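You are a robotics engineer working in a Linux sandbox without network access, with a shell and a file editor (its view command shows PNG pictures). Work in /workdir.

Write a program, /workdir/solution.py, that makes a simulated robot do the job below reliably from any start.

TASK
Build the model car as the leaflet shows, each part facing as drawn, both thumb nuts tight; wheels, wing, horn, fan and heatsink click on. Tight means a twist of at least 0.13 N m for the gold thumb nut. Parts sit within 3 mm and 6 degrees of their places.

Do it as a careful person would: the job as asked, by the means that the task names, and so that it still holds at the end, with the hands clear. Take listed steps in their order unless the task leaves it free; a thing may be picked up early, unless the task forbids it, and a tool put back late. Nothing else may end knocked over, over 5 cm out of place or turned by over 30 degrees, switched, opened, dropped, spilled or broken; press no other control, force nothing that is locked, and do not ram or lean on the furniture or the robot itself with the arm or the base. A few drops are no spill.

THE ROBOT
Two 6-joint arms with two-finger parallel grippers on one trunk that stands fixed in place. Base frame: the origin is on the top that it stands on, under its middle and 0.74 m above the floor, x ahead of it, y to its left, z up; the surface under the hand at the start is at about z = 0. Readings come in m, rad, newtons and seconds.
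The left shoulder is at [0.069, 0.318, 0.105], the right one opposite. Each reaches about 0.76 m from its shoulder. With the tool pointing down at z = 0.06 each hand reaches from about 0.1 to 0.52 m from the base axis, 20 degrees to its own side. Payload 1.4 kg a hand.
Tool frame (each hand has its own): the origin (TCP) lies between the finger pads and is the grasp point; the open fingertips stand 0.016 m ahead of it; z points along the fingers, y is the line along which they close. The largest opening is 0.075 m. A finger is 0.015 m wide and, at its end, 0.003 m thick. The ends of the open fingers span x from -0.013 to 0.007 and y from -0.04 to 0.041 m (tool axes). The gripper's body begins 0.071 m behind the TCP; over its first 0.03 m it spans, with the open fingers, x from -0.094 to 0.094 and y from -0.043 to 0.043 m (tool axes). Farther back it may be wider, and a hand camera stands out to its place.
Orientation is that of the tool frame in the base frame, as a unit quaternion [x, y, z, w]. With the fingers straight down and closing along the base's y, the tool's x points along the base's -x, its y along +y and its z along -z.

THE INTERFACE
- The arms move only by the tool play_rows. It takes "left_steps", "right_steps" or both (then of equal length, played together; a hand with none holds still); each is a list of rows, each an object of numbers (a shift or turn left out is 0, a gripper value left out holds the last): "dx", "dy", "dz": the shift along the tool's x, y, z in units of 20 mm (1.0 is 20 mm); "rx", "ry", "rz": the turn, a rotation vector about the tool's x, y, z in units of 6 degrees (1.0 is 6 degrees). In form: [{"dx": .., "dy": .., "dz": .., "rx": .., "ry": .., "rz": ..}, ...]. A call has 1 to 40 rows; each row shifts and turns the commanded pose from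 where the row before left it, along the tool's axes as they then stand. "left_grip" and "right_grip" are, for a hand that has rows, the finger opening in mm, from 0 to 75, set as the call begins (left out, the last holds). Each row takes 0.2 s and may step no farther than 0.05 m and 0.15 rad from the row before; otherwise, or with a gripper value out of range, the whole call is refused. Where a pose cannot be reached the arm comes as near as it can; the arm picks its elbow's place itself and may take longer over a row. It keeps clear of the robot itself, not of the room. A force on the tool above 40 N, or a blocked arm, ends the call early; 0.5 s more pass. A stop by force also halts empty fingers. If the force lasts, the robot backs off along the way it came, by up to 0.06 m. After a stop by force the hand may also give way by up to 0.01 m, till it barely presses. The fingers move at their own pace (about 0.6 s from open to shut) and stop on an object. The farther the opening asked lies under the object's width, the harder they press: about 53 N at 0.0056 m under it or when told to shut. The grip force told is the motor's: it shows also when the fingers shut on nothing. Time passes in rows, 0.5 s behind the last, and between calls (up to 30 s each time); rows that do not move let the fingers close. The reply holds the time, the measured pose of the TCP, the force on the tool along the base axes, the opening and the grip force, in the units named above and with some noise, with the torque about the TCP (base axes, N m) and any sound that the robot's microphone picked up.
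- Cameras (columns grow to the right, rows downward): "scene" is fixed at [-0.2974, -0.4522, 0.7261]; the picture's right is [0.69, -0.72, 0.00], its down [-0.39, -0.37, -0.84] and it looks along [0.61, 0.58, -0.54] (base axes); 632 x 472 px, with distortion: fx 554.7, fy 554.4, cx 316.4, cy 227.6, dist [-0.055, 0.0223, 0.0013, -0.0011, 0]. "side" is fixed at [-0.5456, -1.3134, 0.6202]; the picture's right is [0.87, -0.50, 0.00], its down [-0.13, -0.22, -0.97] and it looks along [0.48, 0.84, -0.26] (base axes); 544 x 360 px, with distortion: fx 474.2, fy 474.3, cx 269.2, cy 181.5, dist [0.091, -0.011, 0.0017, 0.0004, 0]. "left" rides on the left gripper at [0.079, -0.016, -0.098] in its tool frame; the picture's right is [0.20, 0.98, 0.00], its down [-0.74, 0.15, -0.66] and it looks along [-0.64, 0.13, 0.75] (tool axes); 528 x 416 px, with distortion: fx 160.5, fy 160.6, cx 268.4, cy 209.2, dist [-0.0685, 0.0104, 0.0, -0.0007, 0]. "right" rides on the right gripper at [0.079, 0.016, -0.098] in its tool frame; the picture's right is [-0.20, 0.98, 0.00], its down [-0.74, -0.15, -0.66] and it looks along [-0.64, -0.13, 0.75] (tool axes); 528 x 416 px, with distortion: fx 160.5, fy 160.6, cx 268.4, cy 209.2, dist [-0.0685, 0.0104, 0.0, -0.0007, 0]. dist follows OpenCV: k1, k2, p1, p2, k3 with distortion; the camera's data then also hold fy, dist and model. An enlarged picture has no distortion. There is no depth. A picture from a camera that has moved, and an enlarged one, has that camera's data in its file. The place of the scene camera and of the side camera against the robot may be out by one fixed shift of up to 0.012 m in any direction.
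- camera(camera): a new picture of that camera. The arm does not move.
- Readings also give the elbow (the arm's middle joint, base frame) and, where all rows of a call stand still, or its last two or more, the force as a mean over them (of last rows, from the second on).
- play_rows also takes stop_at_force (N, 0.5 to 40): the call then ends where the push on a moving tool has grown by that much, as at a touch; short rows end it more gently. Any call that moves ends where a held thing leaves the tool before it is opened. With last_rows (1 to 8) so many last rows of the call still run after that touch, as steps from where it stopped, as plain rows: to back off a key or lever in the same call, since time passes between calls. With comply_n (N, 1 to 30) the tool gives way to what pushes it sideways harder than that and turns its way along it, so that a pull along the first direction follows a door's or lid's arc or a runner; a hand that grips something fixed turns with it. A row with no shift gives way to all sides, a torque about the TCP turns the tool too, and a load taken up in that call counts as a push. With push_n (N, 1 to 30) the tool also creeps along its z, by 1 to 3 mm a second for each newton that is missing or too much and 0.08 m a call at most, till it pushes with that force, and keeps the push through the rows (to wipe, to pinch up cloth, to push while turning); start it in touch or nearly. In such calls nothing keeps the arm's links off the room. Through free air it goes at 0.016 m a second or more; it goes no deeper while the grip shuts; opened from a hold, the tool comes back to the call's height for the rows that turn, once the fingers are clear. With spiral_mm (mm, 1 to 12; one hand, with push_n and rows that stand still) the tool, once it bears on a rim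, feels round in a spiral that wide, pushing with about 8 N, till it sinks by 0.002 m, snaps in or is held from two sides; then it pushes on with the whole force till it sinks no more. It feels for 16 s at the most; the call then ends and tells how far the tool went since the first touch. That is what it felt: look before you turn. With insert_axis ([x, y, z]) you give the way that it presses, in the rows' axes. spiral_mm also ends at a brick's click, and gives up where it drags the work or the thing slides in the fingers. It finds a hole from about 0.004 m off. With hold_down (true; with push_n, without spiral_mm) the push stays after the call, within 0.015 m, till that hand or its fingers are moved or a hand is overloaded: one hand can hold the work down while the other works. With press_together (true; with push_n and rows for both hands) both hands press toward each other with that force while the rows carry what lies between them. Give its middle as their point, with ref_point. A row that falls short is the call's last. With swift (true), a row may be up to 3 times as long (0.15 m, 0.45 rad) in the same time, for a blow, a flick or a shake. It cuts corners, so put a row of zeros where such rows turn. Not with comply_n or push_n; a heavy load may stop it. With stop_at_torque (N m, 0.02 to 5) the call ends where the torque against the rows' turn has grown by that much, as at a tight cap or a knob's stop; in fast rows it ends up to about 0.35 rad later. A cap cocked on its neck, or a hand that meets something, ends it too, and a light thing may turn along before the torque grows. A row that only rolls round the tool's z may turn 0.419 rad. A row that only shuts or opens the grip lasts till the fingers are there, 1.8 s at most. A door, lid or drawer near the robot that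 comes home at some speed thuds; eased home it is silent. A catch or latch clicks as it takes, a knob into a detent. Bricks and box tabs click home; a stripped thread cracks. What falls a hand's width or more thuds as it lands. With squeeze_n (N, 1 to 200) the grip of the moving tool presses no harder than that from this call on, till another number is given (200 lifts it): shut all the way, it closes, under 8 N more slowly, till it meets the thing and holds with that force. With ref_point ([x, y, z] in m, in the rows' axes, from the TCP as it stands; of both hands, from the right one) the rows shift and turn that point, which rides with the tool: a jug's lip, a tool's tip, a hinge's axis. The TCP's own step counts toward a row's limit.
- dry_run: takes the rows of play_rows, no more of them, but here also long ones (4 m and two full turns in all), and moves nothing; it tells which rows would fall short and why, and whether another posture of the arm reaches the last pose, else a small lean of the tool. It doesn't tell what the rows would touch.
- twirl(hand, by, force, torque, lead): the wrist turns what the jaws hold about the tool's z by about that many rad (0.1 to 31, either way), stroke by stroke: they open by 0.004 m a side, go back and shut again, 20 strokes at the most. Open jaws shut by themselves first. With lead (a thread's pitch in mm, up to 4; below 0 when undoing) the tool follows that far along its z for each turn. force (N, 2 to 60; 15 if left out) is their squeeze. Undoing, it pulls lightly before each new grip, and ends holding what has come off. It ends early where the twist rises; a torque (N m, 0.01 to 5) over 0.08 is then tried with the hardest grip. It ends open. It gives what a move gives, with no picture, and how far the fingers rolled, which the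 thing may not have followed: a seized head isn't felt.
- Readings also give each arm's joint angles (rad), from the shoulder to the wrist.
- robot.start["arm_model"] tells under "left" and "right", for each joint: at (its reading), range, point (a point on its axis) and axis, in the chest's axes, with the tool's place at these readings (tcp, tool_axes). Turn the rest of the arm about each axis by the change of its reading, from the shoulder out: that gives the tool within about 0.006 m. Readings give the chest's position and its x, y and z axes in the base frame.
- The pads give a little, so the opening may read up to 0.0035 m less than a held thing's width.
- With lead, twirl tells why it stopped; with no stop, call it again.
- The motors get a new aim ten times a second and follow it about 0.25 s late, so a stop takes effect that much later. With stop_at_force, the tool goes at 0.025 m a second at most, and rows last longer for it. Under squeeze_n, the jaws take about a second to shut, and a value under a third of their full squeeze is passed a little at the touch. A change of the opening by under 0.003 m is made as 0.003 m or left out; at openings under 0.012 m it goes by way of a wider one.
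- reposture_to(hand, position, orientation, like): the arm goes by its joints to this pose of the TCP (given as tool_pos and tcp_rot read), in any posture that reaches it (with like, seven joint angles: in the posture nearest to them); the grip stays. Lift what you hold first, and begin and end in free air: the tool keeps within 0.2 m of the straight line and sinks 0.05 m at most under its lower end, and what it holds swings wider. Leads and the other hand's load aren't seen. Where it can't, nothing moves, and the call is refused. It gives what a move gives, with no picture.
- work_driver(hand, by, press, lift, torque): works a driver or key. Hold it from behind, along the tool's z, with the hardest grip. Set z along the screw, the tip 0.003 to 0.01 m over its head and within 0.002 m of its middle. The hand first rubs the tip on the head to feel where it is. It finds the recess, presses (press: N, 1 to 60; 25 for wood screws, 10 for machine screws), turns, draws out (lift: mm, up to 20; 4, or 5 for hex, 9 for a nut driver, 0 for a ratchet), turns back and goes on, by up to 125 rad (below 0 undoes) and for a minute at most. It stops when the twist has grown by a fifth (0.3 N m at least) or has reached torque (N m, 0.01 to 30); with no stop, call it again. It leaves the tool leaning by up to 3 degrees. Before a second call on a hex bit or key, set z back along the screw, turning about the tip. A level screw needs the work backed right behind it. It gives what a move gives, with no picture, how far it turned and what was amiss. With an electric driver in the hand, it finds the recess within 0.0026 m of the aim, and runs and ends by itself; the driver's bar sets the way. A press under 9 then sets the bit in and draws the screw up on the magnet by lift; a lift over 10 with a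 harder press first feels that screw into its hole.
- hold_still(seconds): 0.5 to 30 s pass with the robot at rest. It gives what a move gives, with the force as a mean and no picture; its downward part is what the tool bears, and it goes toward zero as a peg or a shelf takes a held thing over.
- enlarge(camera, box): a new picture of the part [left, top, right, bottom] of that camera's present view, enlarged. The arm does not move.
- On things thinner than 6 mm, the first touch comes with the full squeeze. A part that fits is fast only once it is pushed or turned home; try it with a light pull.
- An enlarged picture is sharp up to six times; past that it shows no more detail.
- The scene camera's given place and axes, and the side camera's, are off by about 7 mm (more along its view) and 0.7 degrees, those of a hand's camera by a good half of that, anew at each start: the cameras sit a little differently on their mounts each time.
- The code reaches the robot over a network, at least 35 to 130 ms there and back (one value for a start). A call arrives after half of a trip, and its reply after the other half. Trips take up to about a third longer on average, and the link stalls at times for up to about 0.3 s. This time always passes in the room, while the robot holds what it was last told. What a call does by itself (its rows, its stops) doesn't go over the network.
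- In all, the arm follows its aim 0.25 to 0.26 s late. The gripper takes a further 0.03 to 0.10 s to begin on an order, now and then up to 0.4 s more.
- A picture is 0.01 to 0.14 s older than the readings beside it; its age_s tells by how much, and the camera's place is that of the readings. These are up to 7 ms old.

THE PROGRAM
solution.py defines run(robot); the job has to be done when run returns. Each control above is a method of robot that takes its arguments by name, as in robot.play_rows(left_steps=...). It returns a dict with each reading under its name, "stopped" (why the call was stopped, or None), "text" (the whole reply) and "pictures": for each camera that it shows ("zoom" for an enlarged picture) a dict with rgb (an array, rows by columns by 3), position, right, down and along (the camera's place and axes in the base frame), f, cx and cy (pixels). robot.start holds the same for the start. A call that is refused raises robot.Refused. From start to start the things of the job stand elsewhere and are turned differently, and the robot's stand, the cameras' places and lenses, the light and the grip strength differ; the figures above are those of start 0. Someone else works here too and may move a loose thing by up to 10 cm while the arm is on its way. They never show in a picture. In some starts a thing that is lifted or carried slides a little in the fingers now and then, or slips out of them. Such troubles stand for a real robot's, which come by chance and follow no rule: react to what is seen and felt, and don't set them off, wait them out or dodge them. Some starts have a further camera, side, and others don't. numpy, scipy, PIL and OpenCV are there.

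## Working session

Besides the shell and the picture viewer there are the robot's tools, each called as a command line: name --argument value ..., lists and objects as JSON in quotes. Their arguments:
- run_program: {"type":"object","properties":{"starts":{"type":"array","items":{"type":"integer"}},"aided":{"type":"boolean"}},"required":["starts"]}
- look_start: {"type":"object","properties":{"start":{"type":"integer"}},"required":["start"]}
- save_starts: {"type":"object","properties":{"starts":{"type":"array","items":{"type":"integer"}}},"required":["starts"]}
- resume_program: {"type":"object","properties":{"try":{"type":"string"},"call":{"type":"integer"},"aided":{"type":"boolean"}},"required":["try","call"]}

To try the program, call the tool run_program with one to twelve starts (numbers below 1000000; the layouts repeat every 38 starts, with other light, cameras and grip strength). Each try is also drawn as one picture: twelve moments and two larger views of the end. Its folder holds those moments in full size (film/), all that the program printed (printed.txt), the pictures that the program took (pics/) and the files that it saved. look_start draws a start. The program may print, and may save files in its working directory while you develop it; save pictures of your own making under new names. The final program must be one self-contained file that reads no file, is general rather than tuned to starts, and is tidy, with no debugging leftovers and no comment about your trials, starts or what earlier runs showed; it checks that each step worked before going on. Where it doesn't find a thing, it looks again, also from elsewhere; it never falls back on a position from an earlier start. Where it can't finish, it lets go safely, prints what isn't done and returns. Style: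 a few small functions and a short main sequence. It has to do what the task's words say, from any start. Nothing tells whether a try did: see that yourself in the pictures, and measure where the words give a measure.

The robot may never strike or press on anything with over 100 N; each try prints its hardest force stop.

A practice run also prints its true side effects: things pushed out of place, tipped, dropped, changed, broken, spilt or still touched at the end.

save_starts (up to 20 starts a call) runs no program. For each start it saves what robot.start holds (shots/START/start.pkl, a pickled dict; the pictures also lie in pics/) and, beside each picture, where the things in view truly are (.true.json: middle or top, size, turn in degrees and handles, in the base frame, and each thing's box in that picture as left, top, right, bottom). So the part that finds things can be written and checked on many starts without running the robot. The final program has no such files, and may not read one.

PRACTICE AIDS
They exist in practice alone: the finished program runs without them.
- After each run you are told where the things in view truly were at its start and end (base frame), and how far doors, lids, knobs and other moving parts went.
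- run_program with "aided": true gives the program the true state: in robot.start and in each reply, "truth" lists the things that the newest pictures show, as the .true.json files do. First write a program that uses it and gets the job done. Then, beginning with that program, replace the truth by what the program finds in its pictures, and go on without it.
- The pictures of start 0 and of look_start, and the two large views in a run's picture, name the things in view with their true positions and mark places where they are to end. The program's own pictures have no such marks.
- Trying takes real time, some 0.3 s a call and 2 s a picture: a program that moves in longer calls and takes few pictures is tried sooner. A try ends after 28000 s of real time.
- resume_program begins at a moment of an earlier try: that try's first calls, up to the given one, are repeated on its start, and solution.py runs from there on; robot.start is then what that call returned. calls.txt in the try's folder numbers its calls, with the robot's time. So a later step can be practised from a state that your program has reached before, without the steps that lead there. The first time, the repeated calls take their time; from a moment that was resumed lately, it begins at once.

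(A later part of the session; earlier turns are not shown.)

```bash
cd /workdir; wc -l dev/src/*; ls runs | tail -5; cat dev/res; cat dev/lg; cat dev/mv
```

```text
  201 dev/src/10_geometry.py
   32 dev/src/20_kinematics.py
  138 dev/src/30_models.py
  174 dev/src/40_vision.py
   23 dev/src/45_dev.py
  266 dev/src/50_arm.py
  175 dev/src/60_cell.py
  106 dev/src/70_survey.py
  103 dev/src/80_plan.py
  301 dev/src/90_handle.py
 1519 total
027_start0
028_start0
029_start0
030_start0
031_start0
#!/bin/bash
# res run tag from to : writes a solution.py that resumes at a checkpoint; prints try and call
d=$(ls -d /workdir/runs/*$1* | tail -1); f=$(ls $d/ck*$2*.pkl | tail -${N:-1} | head -1); n=$((10#$(basename $f | cut -c3-6)))
cat > /workdir/solution.py <<F
import sys; sys.path.insert(0,'/workdir/dev')
from devrun import *
def go(robot):
    cell=resume(robot,'$(basename $d)',$n)
    $3
def run(robot): guard(go,robot)
F
echo $(basename $d) $n
#!/bin/bash
# lg [run] : log without the survey noise
d=${1:-$(ls -d /workdir/runs/* | tail -1)}; [ -d "$d" ] || d=$(ls -d /workdir/runs/*$1* | tail -1)
grep -v "suspect\|\] view \|sight \|direct \|CMP" $d/log.txt | sed 's/  */ /g; s/\[ /[/g' | cut -c1-${W:-190}
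#!/bin/bash
# mv run cols scale n n n ... : montage of numbered pictures
d=$(ls -d /workdir/runs/*$1* | tail -1); c=$2; s=$3; shift 3; f=""
for n in "$@"; do f="$f $(ls $d/v$(printf %03d $n)_*.jpg)"; done
python3 /workdir/dev/mont.py /tmp/a.png $c $s $f
```

```bash
cd /workdir; cat dev/src/90_handle.py
```

```text
# ---------------------------------------------------------------- taking and placing

TIGHT = 0.22  # N m at the wrist: the 0.13 asked for, and the joint's own friction


def look_in_rack(cell, arm, part):
    """A thin rod shows too little of its distance, so its rack is found first."""
    picture = arm.picture(part.slot[:3, 3] + 0.6 * part.body.middle, 80)
    others = [entry for entry in cell.view(arm) if entry[0] is not ROD_RACK]
    cell.rod_rack, _, share = fit(picture, ROD_RACK, cell.rod_rack, spread(3, 3, 1, 0.3, 0.3, 0.6), others, (4, 2, 1))
    log("  rack", share, carry(cell.rod_rack, [part.slot[:3, 3]])[0] - part.slot[:3, 3])  #DEV
    return picture, [cell.rod_rack @ part.slot @ turn("x", lean) for lean in rad([0, 3])], spread(0.4, 0.4, 0.2, 2, 2, 0.1)


def look_at(cell, arm, part):
    """Finds a part anew in a close picture."""
    racked = part.slot is not None and gap(part.pose, part.slot)[0] < 10
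    if racked and part.body.high[0] < 7:
        picture, guesses, doubt = look_in_rack(cell, arm, part)
    else:
        picture, doubt = arm.picture(part.middle, 12 + 1.1 * min(part.body.radius, 55)), spread(3, 3, 2, 0.4, 0.4, 3)
        guesses = [part.pose] + [pose for _, pose in search(picture, part.body, [part.pose], 10, cell.view(arm, part))]
    others = cell.view(arm, part)
    bare_bench(picture, others)
    fits = [fit(picture, part.body, guess, doubt, others, (3, 2, 1)) for guess in guesses]
    found = [(share * likeness(picture, part, pose, others), pose) for pose, _, share in fits]
    if part.slot is None:
        found.append(recognise(picture, part, part.middle, 10, others, -0.03))
    match, pose = max(found, key=lambda entry: entry[0])
    log("  look", part.name, np.array([f[0] for f in found]), step_of(inv(part.pose) @ pose) * DEG, "at", step_of(pose) * DEG); show("look " + part.name, picture, part.body, pose, others)  #DEV
    if match < 0.3:
        part.pose = None
        raise Trouble(f"the {part.name} is not where it was")
    part.pose = min(pose @ part.folds, key=lambda folded: gap(folded, part.pose)[1])


def look_in_hand(cell, arm, picture, doubt):
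    """Finds how the hand holds its load."""
    part, tool = arm.load, picture.pose @ inv(arm.mount)
    guess, into_part = tool @ inv(arm.grasp), adjoint(arm.grasp)
    others = cell.view(arm, part)
    pose, _, share = fit(picture, part.body, guess, into_part @ doubt @ into_part.T, others, (4, 2, 1))
    log("  in hand", share, step_of(inv(tool) @ pose @ arm.grasp) * DEG); show("hand " + part.name, picture, part.body, pose, others)  #DEV
    arm.grasp = inv(pose) @ tool
    return share


def centred(grasp, planned):
    """A grasp as the closing fingers leave it: they square the part up and bring it to their middle."""
    return planned @ motion(step_of(inv(planned) @ grasp) * (1, 0, 1, 0, 1, 0))


def pick(cell, part, stop, number):
    """Takes a part off the bench by one of its grasps."""
    arm, grasp, width = stop.arm, stop.folds[number] @ part.grasps[number], part.widths[number]
    offsets = along(stop.way, 3)
    postures, scene = arm.joints(shift(*offsets.T) @ part.pose @ grasp), cell.scene(arm, part)
    opening = max(np.minimum(width + np.array([24, 18, 13, 8]), 75), key=lambda wide: min(4, arm.room(postures, scene[1:], wide).min()))
    clear = np.min([arm.room(postures, [(part.body, part.pose)], max(0, width + more)).min(1) for more in (-12, -4, 4)], 0) > 4
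    near = offsets[np.argmax(clear) if clear.any() else -1]
    cell.approach(arm, shift(*offsets[-1]) @ part.pose @ grasp, (0, 0, 1), opening)
    look_at(cell, arm, part)
    if max(gap(part.pose, stop.pose)) > 12:
        raise Trouble(f"the {part.name} has been moved")
    for offset in [*stop.way[-2:0:-1], near]:
        arm.slide(shift(*offset) @ part.pose @ grasp)
    look_at(cell, arm, part)
    arm.settle(shift(*near) @ part.pose @ grasp, 1.2, 4, unit(near))
    arm.slide(part.pose @ grasp, 5)
    arm.settle(part.pose @ grasp, 1, 2, (0, 0, 0))
    arm.grip(0)
    log("  gripped", arm.width, "of", width, "opening", opening, "near", near, (arm.tool - part.pose @ grasp)[:3, 3])  #DEV
    if not width - 4 < arm.width < width + 2:
        arm.grip(opening)
        arm.slide(shift(z=40) @ arm.tool)
        raise Trouble(f"the fingers missed the {part.name}")
    arm.load, arm.grasp = part, inv(stop.folds[number]) @ centred(inv(part.pose) @ arm.tool, grasp)
    start = arm.tool
    for offset in stop.way[1:]:
        arm.slide(shift(*offset) @ start)
    look_in_hand(cell, arm, arm.picture(carry(arm.tool @ inv(arm.grasp), [part.body.middle])[0], 12 + 1.1 * min(part.body.radius, 55)),
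                 spread(1.5, 0.5, 1.5, 0.7, 2, 0.7))


def press(arm, direction, force, **options):
    """Creeps along a direction of the world till the tool pushes with that force. Tells whether something clicked."""
    ahead = links(arm.line(shift(*direction) @ arm.tool, 10)[-1])[3]
    axis = unit((inv(arm.command) @ (ahead - links(arm.posture)[3]))[:3, 3])
    before = arm.tool  #DEV
    arm.play([solve(arm.command)] * 3, push_n=force, insert_axis=list(axis), **options)
    log("  pressed", force, options, "moved", (arm.tool - before)[:3, 3], "F", arm.reply[arm.name + "_contact_force"])  #DEV
    return bool(arm.reply.get("heard"))


def click(arm, direction):
    """Pushes harder and harder till something clicks, or the hand slips away."""
    start = arm.tool
    for force in 12, 17, 22, 26, 30, 30:
        if press(arm, direction, force):
            return True
        if (arm.tool - start)[:3, 3] @ direction > 9:
            break
    return False


def measure(cell, arm, target):
    """Looks at the load and the car in one picture; tells how the load lies off a pose."""
    if gap(arm.command, arm.reading)[0] > 3 or norm(arm.reply[arm.name + "_contact_force"]) > 7:
        arm.restate(arm.reading)
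    picture = arm.picture(target[:3, 3] + target[:3, 2] * arm.load.entry, 70)
    cell.sight(arm, picture)
    look_in_hand(cell, arm, picture, spread(0.7, 0.3, 0.7, 0.5, 1, 0.5))
    return step_of(inv(target) @ arm.tool @ inv(arm.grasp))


def inspect(cell, arm, part):
    """Finds how a part that has been let go lies off its seat."""
    picture = arm.picture(part.middle, 70)
    cell.sight(arm, picture)
    others, seat = cell.view(arm, part), min(part.seat @ part.folds, key=lambda folded: gap(folded, part.pose)[1])
    guesses = [part.pose, seat, seat @ shift(z=part.entry / 2)]
    pose, _, share = max((fit(picture, part.body, guess, spread(0.7, 0.7, 3, 2, 2, 2), others, (3, 2, 1)) for guess in guesses),
                         key=lambda result: result[2])
    log("  INSPECT", part.name, share, step_of(inv(seat) @ pose) * DEG); show("seated " + part.name, picture, part.body, pose, others)  #DEV
    part.pose = pose
    return step_of(inv(seat) @ pose)


def bring(cell, arm, target, way):
    cell.withdraw(arm, (0, 0, 1))
    cell.approach(arm, shift(*way[-1]) @ target @ arm.grasp, unit(way[-1]))


def let_go(arm, opening):
    part, arm.load = arm.load, None
    arm.restate(arm.reading)
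    part.pose = arm.tool @ inv(arm.grasp)
    arm.grip(opening)


def set_down(cell, arm, target, way):
    """Puts the load on the bench."""
    part = arm.load
    bring(cell, arm, target, way)
    arm.slide(shift(z=4) @ target @ arm.grasp)
    press(arm, -UP, 3)
    let_go(arm, arm.width + 12)
    arm.slide(shift(*way[-1]) @ arm.tool)


def engage(cell, arm, target):
    """Lines the load up over its seat by sight and lowers it till it has entered."""
    part, up = arm.load, target[:3, 2]
    for _ in range(3):
        for height, within in (part.entry + 6, 1.5), (part.entry + 2.5, 0.5):
            measure(cell, arm, target)
            arm.slide(shift(*up * height) @ target @ arm.grasp, 5)
            arm.settle(shift(*up * height) @ target @ arm.grasp, within, free=up)
        log("  aligned", step_of(inv(target) @ arm.tool @ inv(arm.grasp)) * DEG)  #DEV
        arm.slide(shift(*up * max(part.entry - 5, part.drop - 1)) @ target @ arm.grasp, 2)
        for options in {}, dict(spiral_mm=3):
            clicked = press(arm, -up, 5, **options)
            off = measure(cell, arm, target)
            log("  pushed", off * DEG)  #DEV
            if clicked or (off[2] < part.caught and norm(off[:2]) < 4):
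                return clicked
        arm.restate(arm.reading)
        arm.slide(shift(*up * (part.entry + 8 - off[2])) @ arm.tool)
    raise Trouble(f"the {part.name} doesn't enter its seat")


def touch(cell, arms, spots):
    """Brings shut fingertips over the best of these spots, each a pose with z pointing out of a surface."""
    rolls, tilts = (np.ravel(grid) for grid in np.meshgrid(rad(np.arange(0, 360, 15)), rad(np.arange(0, 80, 15))))
    tips, choices = turn("z", rolls) @ turn("y", np.pi + tilts) @ shift(np.where(tilts, -7, -3.5), 0, -16), []
    for arm, spot in itertools.product(arms, spots):
        postures = arm.joints(spot @ shift(z=[[4], [10], [20]]) @ tips)
        fine = ~np.isnan(postures).any((0, 2))
        rooms = arm.room(postures[:, fine], cell.scene(arm), 0)
        rooms[..., HAND_BALLS[:, 2].clip(0).nonzero()[0]] += 6
        for room, q, tilt, tip in zip(rooms.min((0, 2)), postures[0, fine], tilts[fine], tips[fine]):
            choices += [(2 * tilt + 15 / room + strain(q) + (arm is not cell.busy), arm, spot, tip)] if room > 1.5 else []
    if not choices:
        raise Trouble("the hands can't get at a place to press")
    _, arm, spot, tip = min(choices, key=lambda choice: choice[0])
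    log("  touch", arm.name, spot[:3, 3], np.degrees(np.arccos(-tip[2, 2])))  #DEV
    cell.approach(arm, spot @ shift(z=12) @ tip, spot[:3, 2], 0)
    cell.sight(arm, arm.picture(spot[:3, 3], 90))
    arm.slide(spot @ shift(z=6) @ tip, 4)
    arm.settle(spot @ shift(z=6) @ tip, 1, 4, spot[:3, 2])
    return arm


def lift_off(cell, arm, up):
    arm.restate(arm.reading)
    arm.slide(shift(*15 * up) @ arm.tool)
    cell.withdraw(arm, up)


def poke(cell, part):
    """Presses a part home with a fingertip; behind the stand, the left hand keeps the car from tipping. Tells whether it clicked."""
    (left, right), up = cell.arms, part.seat[:3, 2]
    cell.withdraw(cell.busy, up)
    if part.seat[1, 3] < -100 and up[2] > 0.5:
        touch(cell, [left], [shift(-25, 80, DECK), shift(-28, 25, DECK + 28), shift(31, 14, DECK + 17)])
        left.holding = True
        press(left, -UP, 18, hold_down=True)
    try:
        arm = touch(cell, [right] if left.holding else cell.arms, [part.seat @ shift(z=part.crown)])
        clicked = press(arm, -up, 5) or click(arm, -up)
        lift_off(cell, arm, up)
        inspect(cell, arm, part)
    finally:
        if left.holding:
            lift_off(cell, left, UP)
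            cell.travel(right, HOME)
            left.holding, cell.busy = False, left
    return clicked


def ring(cell, arm, part, grasp):
    """Postures that turn the hand clockwise round a nut's stud, as far as the wrist goes."""
    postures = arm.joints(part.seat @ turn("z", -rad(np.arange(0, 720, 6))) @ grasp)
    fine = np.abs(postures[:, 5]) < rad(108)
    fine[fine] = arm.room(postures[fine], cell.scene(arm, part)[2:], 30).min(1) > 0
    runs = np.split(np.arange(len(fine)), np.flatnonzero(np.diff(fine)) + 1)
    run = max(runs, key=lambda run: fine[run].sum())
    if fine[run].sum() < 8:
        raise Trouble("there is no room to turn the thumb nut")
    return postures[run]


def wind_back(arm, postures):
    nearest = np.abs(postures[:, 5] - arm.q[5]).argmin()
    arm.slide(arm.frames(postures[nearest])[3])
    arm.play(postures[nearest::-1])


def screw(cell, arm, part):
    """Runs a nut down with light strokes, then turns it with a firm grip till the wrist bears well over the twist asked for."""
    height = (inv(part.seat) @ part.pose)[2, 3]
    for stroke in range(22):
        postures = ring(cell, arm, part, shift(z=height + 19) @ turn("y", np.pi) @ shift(-1))
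        wind_back(arm, postures)
        arm.settle(arm.frames(postures[0])[3], 0.7, 3)
        height, twists = inspect(cell, arm, part)[2], []
        firm, lower = height < 0.2 or stroke > 12, 0.3 if height < 5 else 3
        postures = ring(cell, arm, part, shift(z=height + 19 - lower) @ turn("y", np.pi) @ shift(-1))
        arm.grip(0, squeeze_n=50 if firm else 20)
        for chunk in postures[1:, None] if firm else [postures[1:]]:
            ran = arm.play(chunk)
            twists.append(-np.dot(arm.reply[arm.name + "_ft_torque"], arm.reading[:3, 2]))
            if not ran or sum(twists[-4:]) / 4 > TIGHT or norm((arm.tool - part.seat)[:2, 3]) > 5:
                break
        log("  stroke", stroke, firm, np.array(twists), arm.width)  #DEV
        arm.restate(arm.reading)
        arm.grip(31, squeeze_n=200)
        if firm and sum(twists[-4:]) / 4 > TIGHT:
            return True
    return False


def mount(cell, arm, target, way):
    """Puts the load on its seat and makes it fast."""
    part, up = arm.load, target[:3, 2]
    bring(cell, arm, target, way)
    checkpoint(cell, "over " + part.name)  #DEV
    fast = engage(cell, arm, target) or not part.fastening
    if part.fastening == "click" and not fast and part.body.radius < 50:
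        fast = click(arm, -up)
    let_go(arm, arm.width + 7)
    if part.fastening == "thread":
        fast = screw(cell, arm, part)
    arm.slide(shift(*way[-1]) @ arm.tool)
    inspect(cell, arm, part)
    checkpoint(cell, "placed " + part.name)  #DEV
    if part.fastening == "click" and not fast:
        fast = poke(cell, part)
    part.fitted, part.pose = True, target
    log("FITTED", part.name, fast)  #DEV
    cell.withdraw(cell.busy, up)


def install(cell, part):
    for arm in cell.arms:
        arm.allow_for_play()
    for _ in range(5):
        try:
            if part.pose is None:
                survey(cell, [part])
            start, end, number = sound_plan(cell, part)
            pick(cell, part, start, number)
            (mount if end.pose is part.seat else set_down)(cell, end.arm, end.pose @ end.folds[number], end.way)
        except Trouble as trouble:
            log("TROUBLE", trouble)  #DEV
            if any(arm.load for arm in cell.arms):
                raise
            cell.withdraw(cell.busy, (0, 0, 1))
        if part.fitted:
            checkpoint(cell, "done " + part.name)  #DEV
            return
```

```bash
cd /workdir; cat dev/src/30_models.py dev/src/80_plan.py
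```

```text
# ---------------------------------------------------------------- the kit and the bench
# The world frame lies on the bench under the middle of the chassis: x away from the robot, y to the car's front.

PAINTS = dict(any=(np.nan,) * 3, skip=(np.nan,) * 3, table=(170, 170, 170), deck=(62, 62, 66), black=(45, 45, 48),
              rim=(135, 137, 145), blue=(25, 90, 165), steel=(np.nan,) * 3, wood=(160, 120, 70), white=(185, 182, 172),
              red=(165, 35, 42), yellow=(205, 165, 40), green=(50, 130, 70), orange=(205, 100, 48), gold=(165, 125, 45),
              purple=(110, 45, 150), lime=(160, 185, 45), foam=(70, 70, 76))
DECK, FRONT, REAR, AXLE = 33.0, 112.0, -155.0, 54.0
HERE, UP = np.eye(4), np.array([0, 0, 1.0])


def chassis():
    half = [(40, -198), (57.5, -92), (57.5, 91.5), (42, 182)]
    solids = prism(np.r_[half, np.array(half[::-1]) * (-1, 1)], DECK - 2.5, DECK, "deck")
    for bay in (-28, -7, 48, 96), (31, -42, 36, 42), (31, 14, 28, 38), (31, 68, 22, 42), (2, -126, 42, 32):
        solids += rim(*bay, np.add([(0, 0), (0, 5.6), (2.3, 8), (2.3, 0)], (0, DECK)), "rim")
    for y in 52, -66:
        solids += rod(-28, y, 4.8, DECK, DECK + 23.8, "blue") + rod(-28, y, 2.5, DECK + 23.8, DECK + 38.6, "steel")
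    solids += rod(46, -82, 5.7, DECK, DECK + 16.1, "black") + hole(46, -82, 2.75, DECK + 16.1)
    solids += mirrored(rod(30, 160, 6.9, DECK, DECK + 14, "black") + hole(30, 160, 3.75, DECK + 14))
    solids += mirrored(rod(25, -188, 5.3, DECK, DECK + 62, "black") + rod(25, -188, 2.9, DECK + 62, DECK + 70.2, "black"))
    for y in FRONT, REAR:
        solids += mirrored(box(50, y, 6, 15, DECK, DECK + 28, "blue") + across(
            y, AXLE, rod(0, 0, 5.85, 53, 64, "blue") + rod(0, 0, 7.25, 64, 69.7, "steel") + rod(0, 0, 3, 69.7, 85, "steel")))
    solids += across(REAR, AXLE, rod(0, 0, 21.5, -39, -33, "white") + rod(0, 0, 3.4, -47, 47, "steel"))
    solids += mirrored(prism(np.array([(9, 95.9), (47, 99.9), (47, 102.1), (9, 98.1)]), DECK + 8.4, DECK + 10.6, "skip"))
    solids += box(0, FRONT, 94, 11.5, DECK + 10, DECK + 13.4, "black") + box(0, -0.5, 131.3, 174.5, 0, DECK - 3.5, "wood")
    return solids + mirrored(box(62, 70, 8, 30, DECK - 3.5, DECK + 3, "skip") + box(62, -70, 8, 30, DECK - 3.5, DECK + 3, "skip"))


def racks():
    solids = box(90, -326, 150, 135, 0, 4, "wood") + box(-145, 0, 28, 120, 0, 2, "wood")
    return solids + box(-145, 35, 27, 8, 2, 10, "white") + box(-145, -35, 27, 8, 2, 10, "white")


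def surroundings():
    """Room that the hands keep out of: the leaflet, the walls, the corner with the mug, and the neighbouring job."""
    leaflet = along_x([(-210, 0), (205, 0), (205, 1), (-210, 1)], 156, 353, "any")[0].corners
    ridge = leaflet + (0, 0, 267) + np.where(leaflet[:, :1] < 200, (131, 0, 0), 0)
    return ([Solid(leaflet[[0, 1, 5, 4]], ridge[[0, 1, 5, 4]], "any")] + box(403, 0, 100, 2400, 0, 900, "any")
            + box(0, 560, 1400, 100, 0, 900, "any") + rod(265, 420, 42, 0, 102, "any") + box(265, 365, 40, 45, 10, 92, "any")
            + rod(292, -422, 36, 0, 205, "any") + box(-20, -600, 200, 160, 0, 12, "any")
            + box(-10, -850, 230, 380, 0, 90, "any") + box(240, -850, 240, 440, 0, 330, "any"))


TABLE, CHASSIS = Body(box(-50, -300, 820, 1640, -30, -0.01, "table")), Body(chassis())
RACKS, ROOM = Body(racks()), Body(surroundings())
ROD_RACK = Body(box(85, 310, 60, 150, 0, 5, "wood") + [solid for y in (260, 310, 360) for solid in rod(85, y, 8, 5, 22, "wood")])


class Part:
    """A part of the kit. Its own frame lies in its underside; it goes home along that frame's -z.

    seat: its pose on the car. folds: in how many turns about z it looks the same. grips: (point, closing axis, width).
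    entry: how far from its seat it first meets the car. fastening: "click", "thread" or none.
    tints: the colours that give it away. slot: its pose in a rack, if it has one."""

    def __init__(self, name, solids, seat, folds, grips, entry, fastening, tints, slot=None, drop=0, lean=180, crown=None):
        self.name, self.body, self.seat, self.entry, self.fastening = name, Body(solids), seat, entry, fastening
        self.crown, self.caught = crown or self.body.high[2], entry - min(4, entry / 3)
        self.tints, self.slot, self.drop, self.folds = tints.split(), slot, drop, turn("z", np.arange(folds) * 2 * np.pi / folds)
        self.pose, self.fitted, self.skin = slot, False, self.body.skin(9)
        self.body.name = name  #DEV
        grasps = []
        for (point, axis, width), flip, pitch, depth in itertools.product(grips, (0, np.pi), rad(np.arange(0, 360, 12)), (6, 10, 13)):
            frame = turn("z", np.pi / 2) if axis == "x" else HERE if axis == "y" else turn("x", np.arctan2(axis[2], axis[1]))
            frame = frame @ turn("y", pitch) @ turn("z", flip)
            if flip == 0 or folds % 2 or any(point[:2]):
                awkward = (np.arccos(-frame[2, 2]) / 0.8) ** 2 + (depth - 6) ** 2 / 30 + norm(point[:2]) / 15
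                grasps.append((shift(*point) @ frame @ shift(3 - 0.4 * depth, 0, -depth), width, awkward))
        grasps, widths, awkward = (np.array(column) for column in zip(*grasps))
        fits = clearance([(self.body, HERE)], carry(grasps, hand_at(widths + 3)), HAND_BALLS[:, 3]).min(1) > 0
        self.grasps, self.widths, self.awkward = grasps[fits], widths[fits], awkward[fits]
        self.final = -self.grasps[:, 2, 2] > np.cos(rad(lean + 1))

    @property
    def middle(self):
        return carry(self.pose, [self.body.middle])[0]


def heatsink():
    def arch(y):
        return np.sqrt(19.6 ** 2 - y ** 2) - 11.4

    fins = [solid for y in np.arange(-3.5, 4) * 3.98 for solid in box(0, y, 30, 1.4, arch(y) - 1, 17, "blue")]
    ys = np.linspace(-14.6, 14.6, 5)
    return fins + [solid for a, b in zip(ys, ys[1:]) for solid in along_x(
        [(a, arch(a) - 1.5), (b, arch(b) - 1.5), (b, arch(b)), (a, arch(a))], -15, 15, "blue")]


def kit():
    """The parts in the leaflet's order."""
    servo = filleted(1, box(0, 0, 20, 40, 0, 28, "black")) + box(0, 0, 20.3, 40.3, 8.5, 20, "red") + rod(0, 10, 3, 28, 34, "gold")
    controller = filleted(1.2, box(0, 0, 34, 40, 0, 20, "green")) + rim(0, 0, 29, 29, [(0, 20), (0, 22), (2.4, 24), (2.4, 20)], "green")
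    motor = box(0, 0, 40, 30, 0, 14, "black") + across(0, 26, rod(0, 0, 18, -25, 25, "steel") + rod(0, 0, 16, 25, 27.5, "black")
                                                       + rod(0, 0, 1.5, -34, -25, "steel") + rod(0, 0, 8, -41, -34, "gold"))
    battery = filleted(2, box(0, 0, 46, 94, 0, 24, "orange")) + box(0, 0, 37, 86.5, 24, 24.1, "black")
    corner = np.array([(14, 12), (12, 14), (-12, 14), (-14, 12)])
    fan = prism(np.r_[corner, -corner], 0, 12, "black") + hole(0, 0, 12.35, 12)
    horn = rod(0, 0, 8, 0, 11, "purple") + hole(0, 0, 3.4, 11)
    horn += prism(np.array([(-24, -2.4), (-6, -4.4), (-6, 4.4), (-24, 2.4)]), 7.8, 11, "purple")
    side = np.array([(62, -18.5), (62, 6), (41, 17.3), (21, 23.3)])
    bumper = prism(np.r_[side, [(0, 25.2)], side[::-1] * (-1, 1)], 0, 15, "foam") + mirrored(hole(30, 0, 7.5, 15))
    end = 8.5 * np.c_[np.cos(np.linspace(0, np.pi, 7)), np.sin(np.linspace(0, np.pi, 7))] + (0, 60.5)
    strap = prism(np.r_[end, -end], 0, 4, "red") + hole(0, 59, 2.9, 4) + hole(0, -59, 2.9, 4)
    nut = rod(0, 0, 6.5, 0, 4.7, "gold") + rod(0, 0, 11, 4.7, 14, "gold") + hole(0, 0, 3, 14)
    wing = box(0, 1.7, 140.6, 37.6, 0, 2.5, "lime") + along_x([(-17, 0), (-18.2, 2.8), (-26.2, 14.4), (-27.8, 13.2)], -70.3, 70.3, "lime")
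    wing += mirrored(along_x([(-26.8, 0), (20.4, 0), (20.4, 8), (-1.3, 21.5), (-28.5, 21.5)], 70.3, 72.5, "lime") + hole(25, 0, 3.25, 2.5))
    aerial = rod(0, 0, 2.2, 0, 105.5, "orange") + rod(0, 0, 3, 105.5, 112, "black")
    post = rod(0, 0, 3.42, 0, 70, "blue") + rod(0, 0, 6.45, 47.4, 50.2, "blue")
    wheel = rod(0, 0, 28.6, 0, 2, "black", 29) + rod(0, 0, 29, 2, 23, "black") + rod(0, 0, 29, 23, 25, "black", 28.6)
    wheel += hole(0, 0, 22.15, 0, "white") + hole(0, 0, 22.15, 25, "white")
    parts = [
        Part("servo", servo, shift(31, 68, DECK), 1, [((0, 0, 19), "x", 20), ((0, 0, 19), "y", 40)], 8, "", "dark red"),
        Part("receiver", filleted(1.5, box(0, 0, 26, 36, 0, 17, "yellow")), shift(31, 14, DECK), 2,
             [((0, 0, 12.5), "x", 26), ((0, 0, 12.5), "y", 36)], 8, "", "yellow", drop=2),
        Part("speed controller", controller, shift(31, -42, DECK), 2, [((0, 0, 15), "x", 34), ((0, 0, 15), "y", 40)], 8, "", "green"),
        Part("motor", motor, shift(2, -126, DECK), 1, [((0, 0, 26), "y", 36), ((0, 0, 32), "x", 52.5)], 8, "", "yellow dark"),
        Part("battery", battery, shift(-28, -7, DECK), 2, [((0, y, 15), "x", 46) for y in (0, 14, 30)], 8, "", "orange"),
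        Part("fan", fan, shift(31, -42, DECK + 20), 4, [((0, 0, 10), "x", 28)], 4, "click", "dark orange"),
        Part("horn", horn, shift(31, 78, DECK + 28), 1, [((0, 0, 6), "y", 16)], 6, "click", "purple"),
        Part("heatsink", heatsink(), shift(2, -126, DECK + 37.3), 2, [((0, 0, 11), "x", 30), ((0, 0, 10), "y", 29.2)], 7, "click", "blue"),
        Part("bumper", bumper, shift(0, 160, DECK), 1, [((0, 3.3, 8), "y", 43.7)], 14, "", "dark"),
        Part("strap", strap, shift(-28, -7, DECK + 24), 2, [((0, 0, 2), "x", 17)], 15, "", "red", shift(-145, 0, 10), 4)]
    parts += [Part("thumb nut", nut, shift(-28, y, DECK + 27.4), 24, [((0, 0, 9.5), "y", 22)], 11, "thread", "yellow", lean=0) for y in (52, -66)]
    parts += [Part("wing", wing, shift(0, -188, DECK + 62), 1, [((0, -22.8, 9), (0, 4, 3), 2.2), ((71.4, -10, 13), "x", 2.2), ((-71.4, -10, 13), "x", 2.2)],
                   8, "click", "lime", crown=2.5),
              Part("aerial", aerial, shift(46, -82, DECK), 24, [((0, 0, z), "y", 4.4) for z in (50, 70, 90)], 16, "", "orange",
                   shift(85, 260, 5))]
    parts += [Part("body post", post, shift(x, 160, DECK), 24, [((0, 0, z), "y", 6.9) for z in (35, 62)], 14, "", "blue",
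                   shift(85, y, 5)) for x, y in ((30, 310), (-30, 360))]
    for out, x in (-1, 50), (1, 130):
        facing = turn("y", out * np.pi / 2)
        parts += [Part("wheel", wheel, shift(out * 64.7, y, AXLE) @ facing, 24, [((0, 0, z), "y", 58) for z in (12.5, 17, 21)], 15, "click", "dark",
                       shift(x - out * 12.5, slot, 34) @ facing) for y, slot in ((FRONT, -291), (REAR, -360))]
    return parts


# ---------------------------------------------------------------- choosing grasps

def strain(q):
    """The cost of postures near the ends of the joints' ranges."""
    return 5 * np.exp((0.04 - np.minimum(q - LOWEST, HIGHEST - q)) / 0.06).sum(-1)


class Stop:
    """A pose of a part, the way (shifts from that pose) by which it leaves or arrives, and what each grasp costs there."""

    def __init__(self, cell, arm, part, pose, way, slack, wanted=True):
        self.arm, self.pose, self.way = arm, pose, np.array(way, float)
        tools = pose @ part.folds[:, None] @ part.grasps
        openings = np.broadcast_to(np.minimum(part.widths + slack, 75), tools.shape[:2])
        costs, scene = np.where(wanted, np.zeros(tools.shape[:2]), np.inf), cell.scene(arm, part)
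        worst = np.zeros(costs.shape)
        for tool in arm.shunned:
            far, turned = gap(tools, tool)
            costs += 25 * np.exp(-(far / 20) ** 2 - (turned / 20) ** 2)
        for offset in along(self.way, 12):
            live = np.isfinite(costs + worst)
            q = arm.joints(shift(*offset) @ tools[live])
            cost, fine = np.full(len(q), np.inf), ~np.isnan(q[:, 0])
            if fine.any():
                q, opening = q[fine], openings[live][fine]
                room = arm.room(q, scene, opening)
                room = (room - np.where(np.arange(room.shape[1]) < arm.balls[:, 4].nonzero()[0].size, 0, 3)).min(1)
                cost[fine] = np.where(room > 0.5, 6 / (np.abs(room) + 0.3) + strain(q), np.inf)
            worst[live] = np.maximum(worst[live], cost)
        costs += worst
        self.costs, self.folds, self.tools = costs.min(0), part.folds[costs.argmin(0)], tools[costs.argmin(0), range(len(part.grasps))]


def along(way, spacing):
    return np.concatenate([way[:1]] + [np.linspace(a, b, 2 + int(norm(b - a) / spacing))[1:] for a, b in zip(way, way[1:])])


def ways_out(cell, arm, part, pose):
    """The ways by which a part can be taken off the bench: straight up, or else first sideways."""
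    scene, skin = cell.scene(arm, part)[1:], carry(pose, part.skin)
    if part.slot is not None and gap(pose, part.slot)[0] < 8:
        return [[(0, 0, 0), (0, 0, 35)]]

    def free(way):
        room = clearance(scene, skin + along(np.array(way), 5)[:, None], 0)
        return room.min() > min(2, room[0].min() - 0.5)

    if free([(0, 0, 0), (0, 0, 40)]):
        return [[(0, 0, 0), (0, 0, 40)]]
    sides = [[[(0, 0, 0), (*far * side, 0), (*far * side, 40)] for far in range(10, 120, 10)] for side in turn("z", rad(range(0, 360, 20)))[:, :2, 0]]
    return sorted(filter(None, (next(filter(free, ways), None) for ways in sides)), key=lambda way: norm(way[1]))[:9]


def seat_way(part):
    return np.outer([part.drop, part.entry + 14], part.seat[:3, 2])


def cheapest(part, starts, ends):
    """The best of all moves between these stops: (cost, start, end, number of the grasp)."""
    moves = [(start.costs + end.costs + part.awkward, start, end) for start in starts for end in ends if start.arm is end.arm]
    return min(((costs.min(), start, end, costs.argmin()) for costs, start, end in moves), key=lambda move: move[0], default=(np.inf,))


def plan(cell, part):
    """The next move for a part: to its seat if that goes well with one grasp, or else to a better place on the bench."""
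    if part.slot is None:
        part.pose = shift(*part.pose[:2, 3]) @ turn("z", np.arctan2(part.pose[1, 0], part.pose[0, 0]))
    starts = [Stop(cell, arm, part, part.pose, way, 8) for arm in cell.arms for way in ways_out(cell, arm, part, part.pose)]
    ends = [Stop(cell, arm, part, part.seat, seat_way(part), 5, part.final) for arm in cell.arms]
    best = cheapest(part, starts, ends)
    ideal = min((end.costs + part.awkward).min() for end in ends)
    total, draw = best[0], cell.random.normal
    log("  direct", part.name, best[0], "ideal", ideal, np.array([min((s.costs + part.awkward).min() for s in starts if s.arm is a) for a in cell.arms if starts]))  #DEV
    for attempt in range(400 * np.isfinite(ideal)):
        if total < ideal + 6 + attempt / 12 and (attempt == 0 or attempt > 25):
            break
        spot = cell.mounts @ shift(draw(290, 90), cell.random.choice([-230, 0, 0, 230]) + draw(0, 90))
        pose = spot @ turn("z", cell.random.uniform(0, 2 * np.pi)) @ shift(*-part.body.middle[:2])
        if abs(pose[0, 3] + 40) > 330 or clearance(cell.scene(cell.arms[0], part)[1:], carry(pose, part.skin), 0, 30.0).min() < 30:
            continue
        stops = [Stop(cell, arm, part, pose, [(0, 0, 0), (0, 0, 30)], 14,
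                      np.isfinite([stop.costs for stop in starts + ends if stop.arm is arm]).any(0)) for arm in cell.arms]
        move = cheapest(part, starts, stops)
        if move[0] / 2 + cheapest(part, stops, ends)[0] + 3 < total:
            total, best = move[0] / 2 + cheapest(part, stops, ends)[0] + 3, move
    if not np.isfinite(total):
        raise Trouble(f"no grasp takes the {part.name} to its seat")
    log("  plan", part.name, best[1].arm.name, "total", total, "seat" if best[2].pose is part.seat else best[2].pose[:2, 3], "way", best[1].way[-1], "width", part.widths[best[3]], "tilt", np.degrees(np.arccos(-part.grasps[best[3]][2, 2])), "awk", part.awkward[best[3]], best[1].costs[best[3]], best[2].costs[best[3]])  #DEV
    return best[1:]


def sound_plan(cell, part):
    """A move at both ends of which the robot's guard lets the hand be."""
    for _ in range(12):
        start, end, number = plan(cell, part)
        barred = [stop.tools[number] for stop in (start, end) if not stop.arm.allows(stop.tools[number])]
        if not barred:
            return start, end, number
        log("  barred")  #DEV
        start.arm.shunned += barred
    raise Trouble(f"the hands can't get at the {part.name}")
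```

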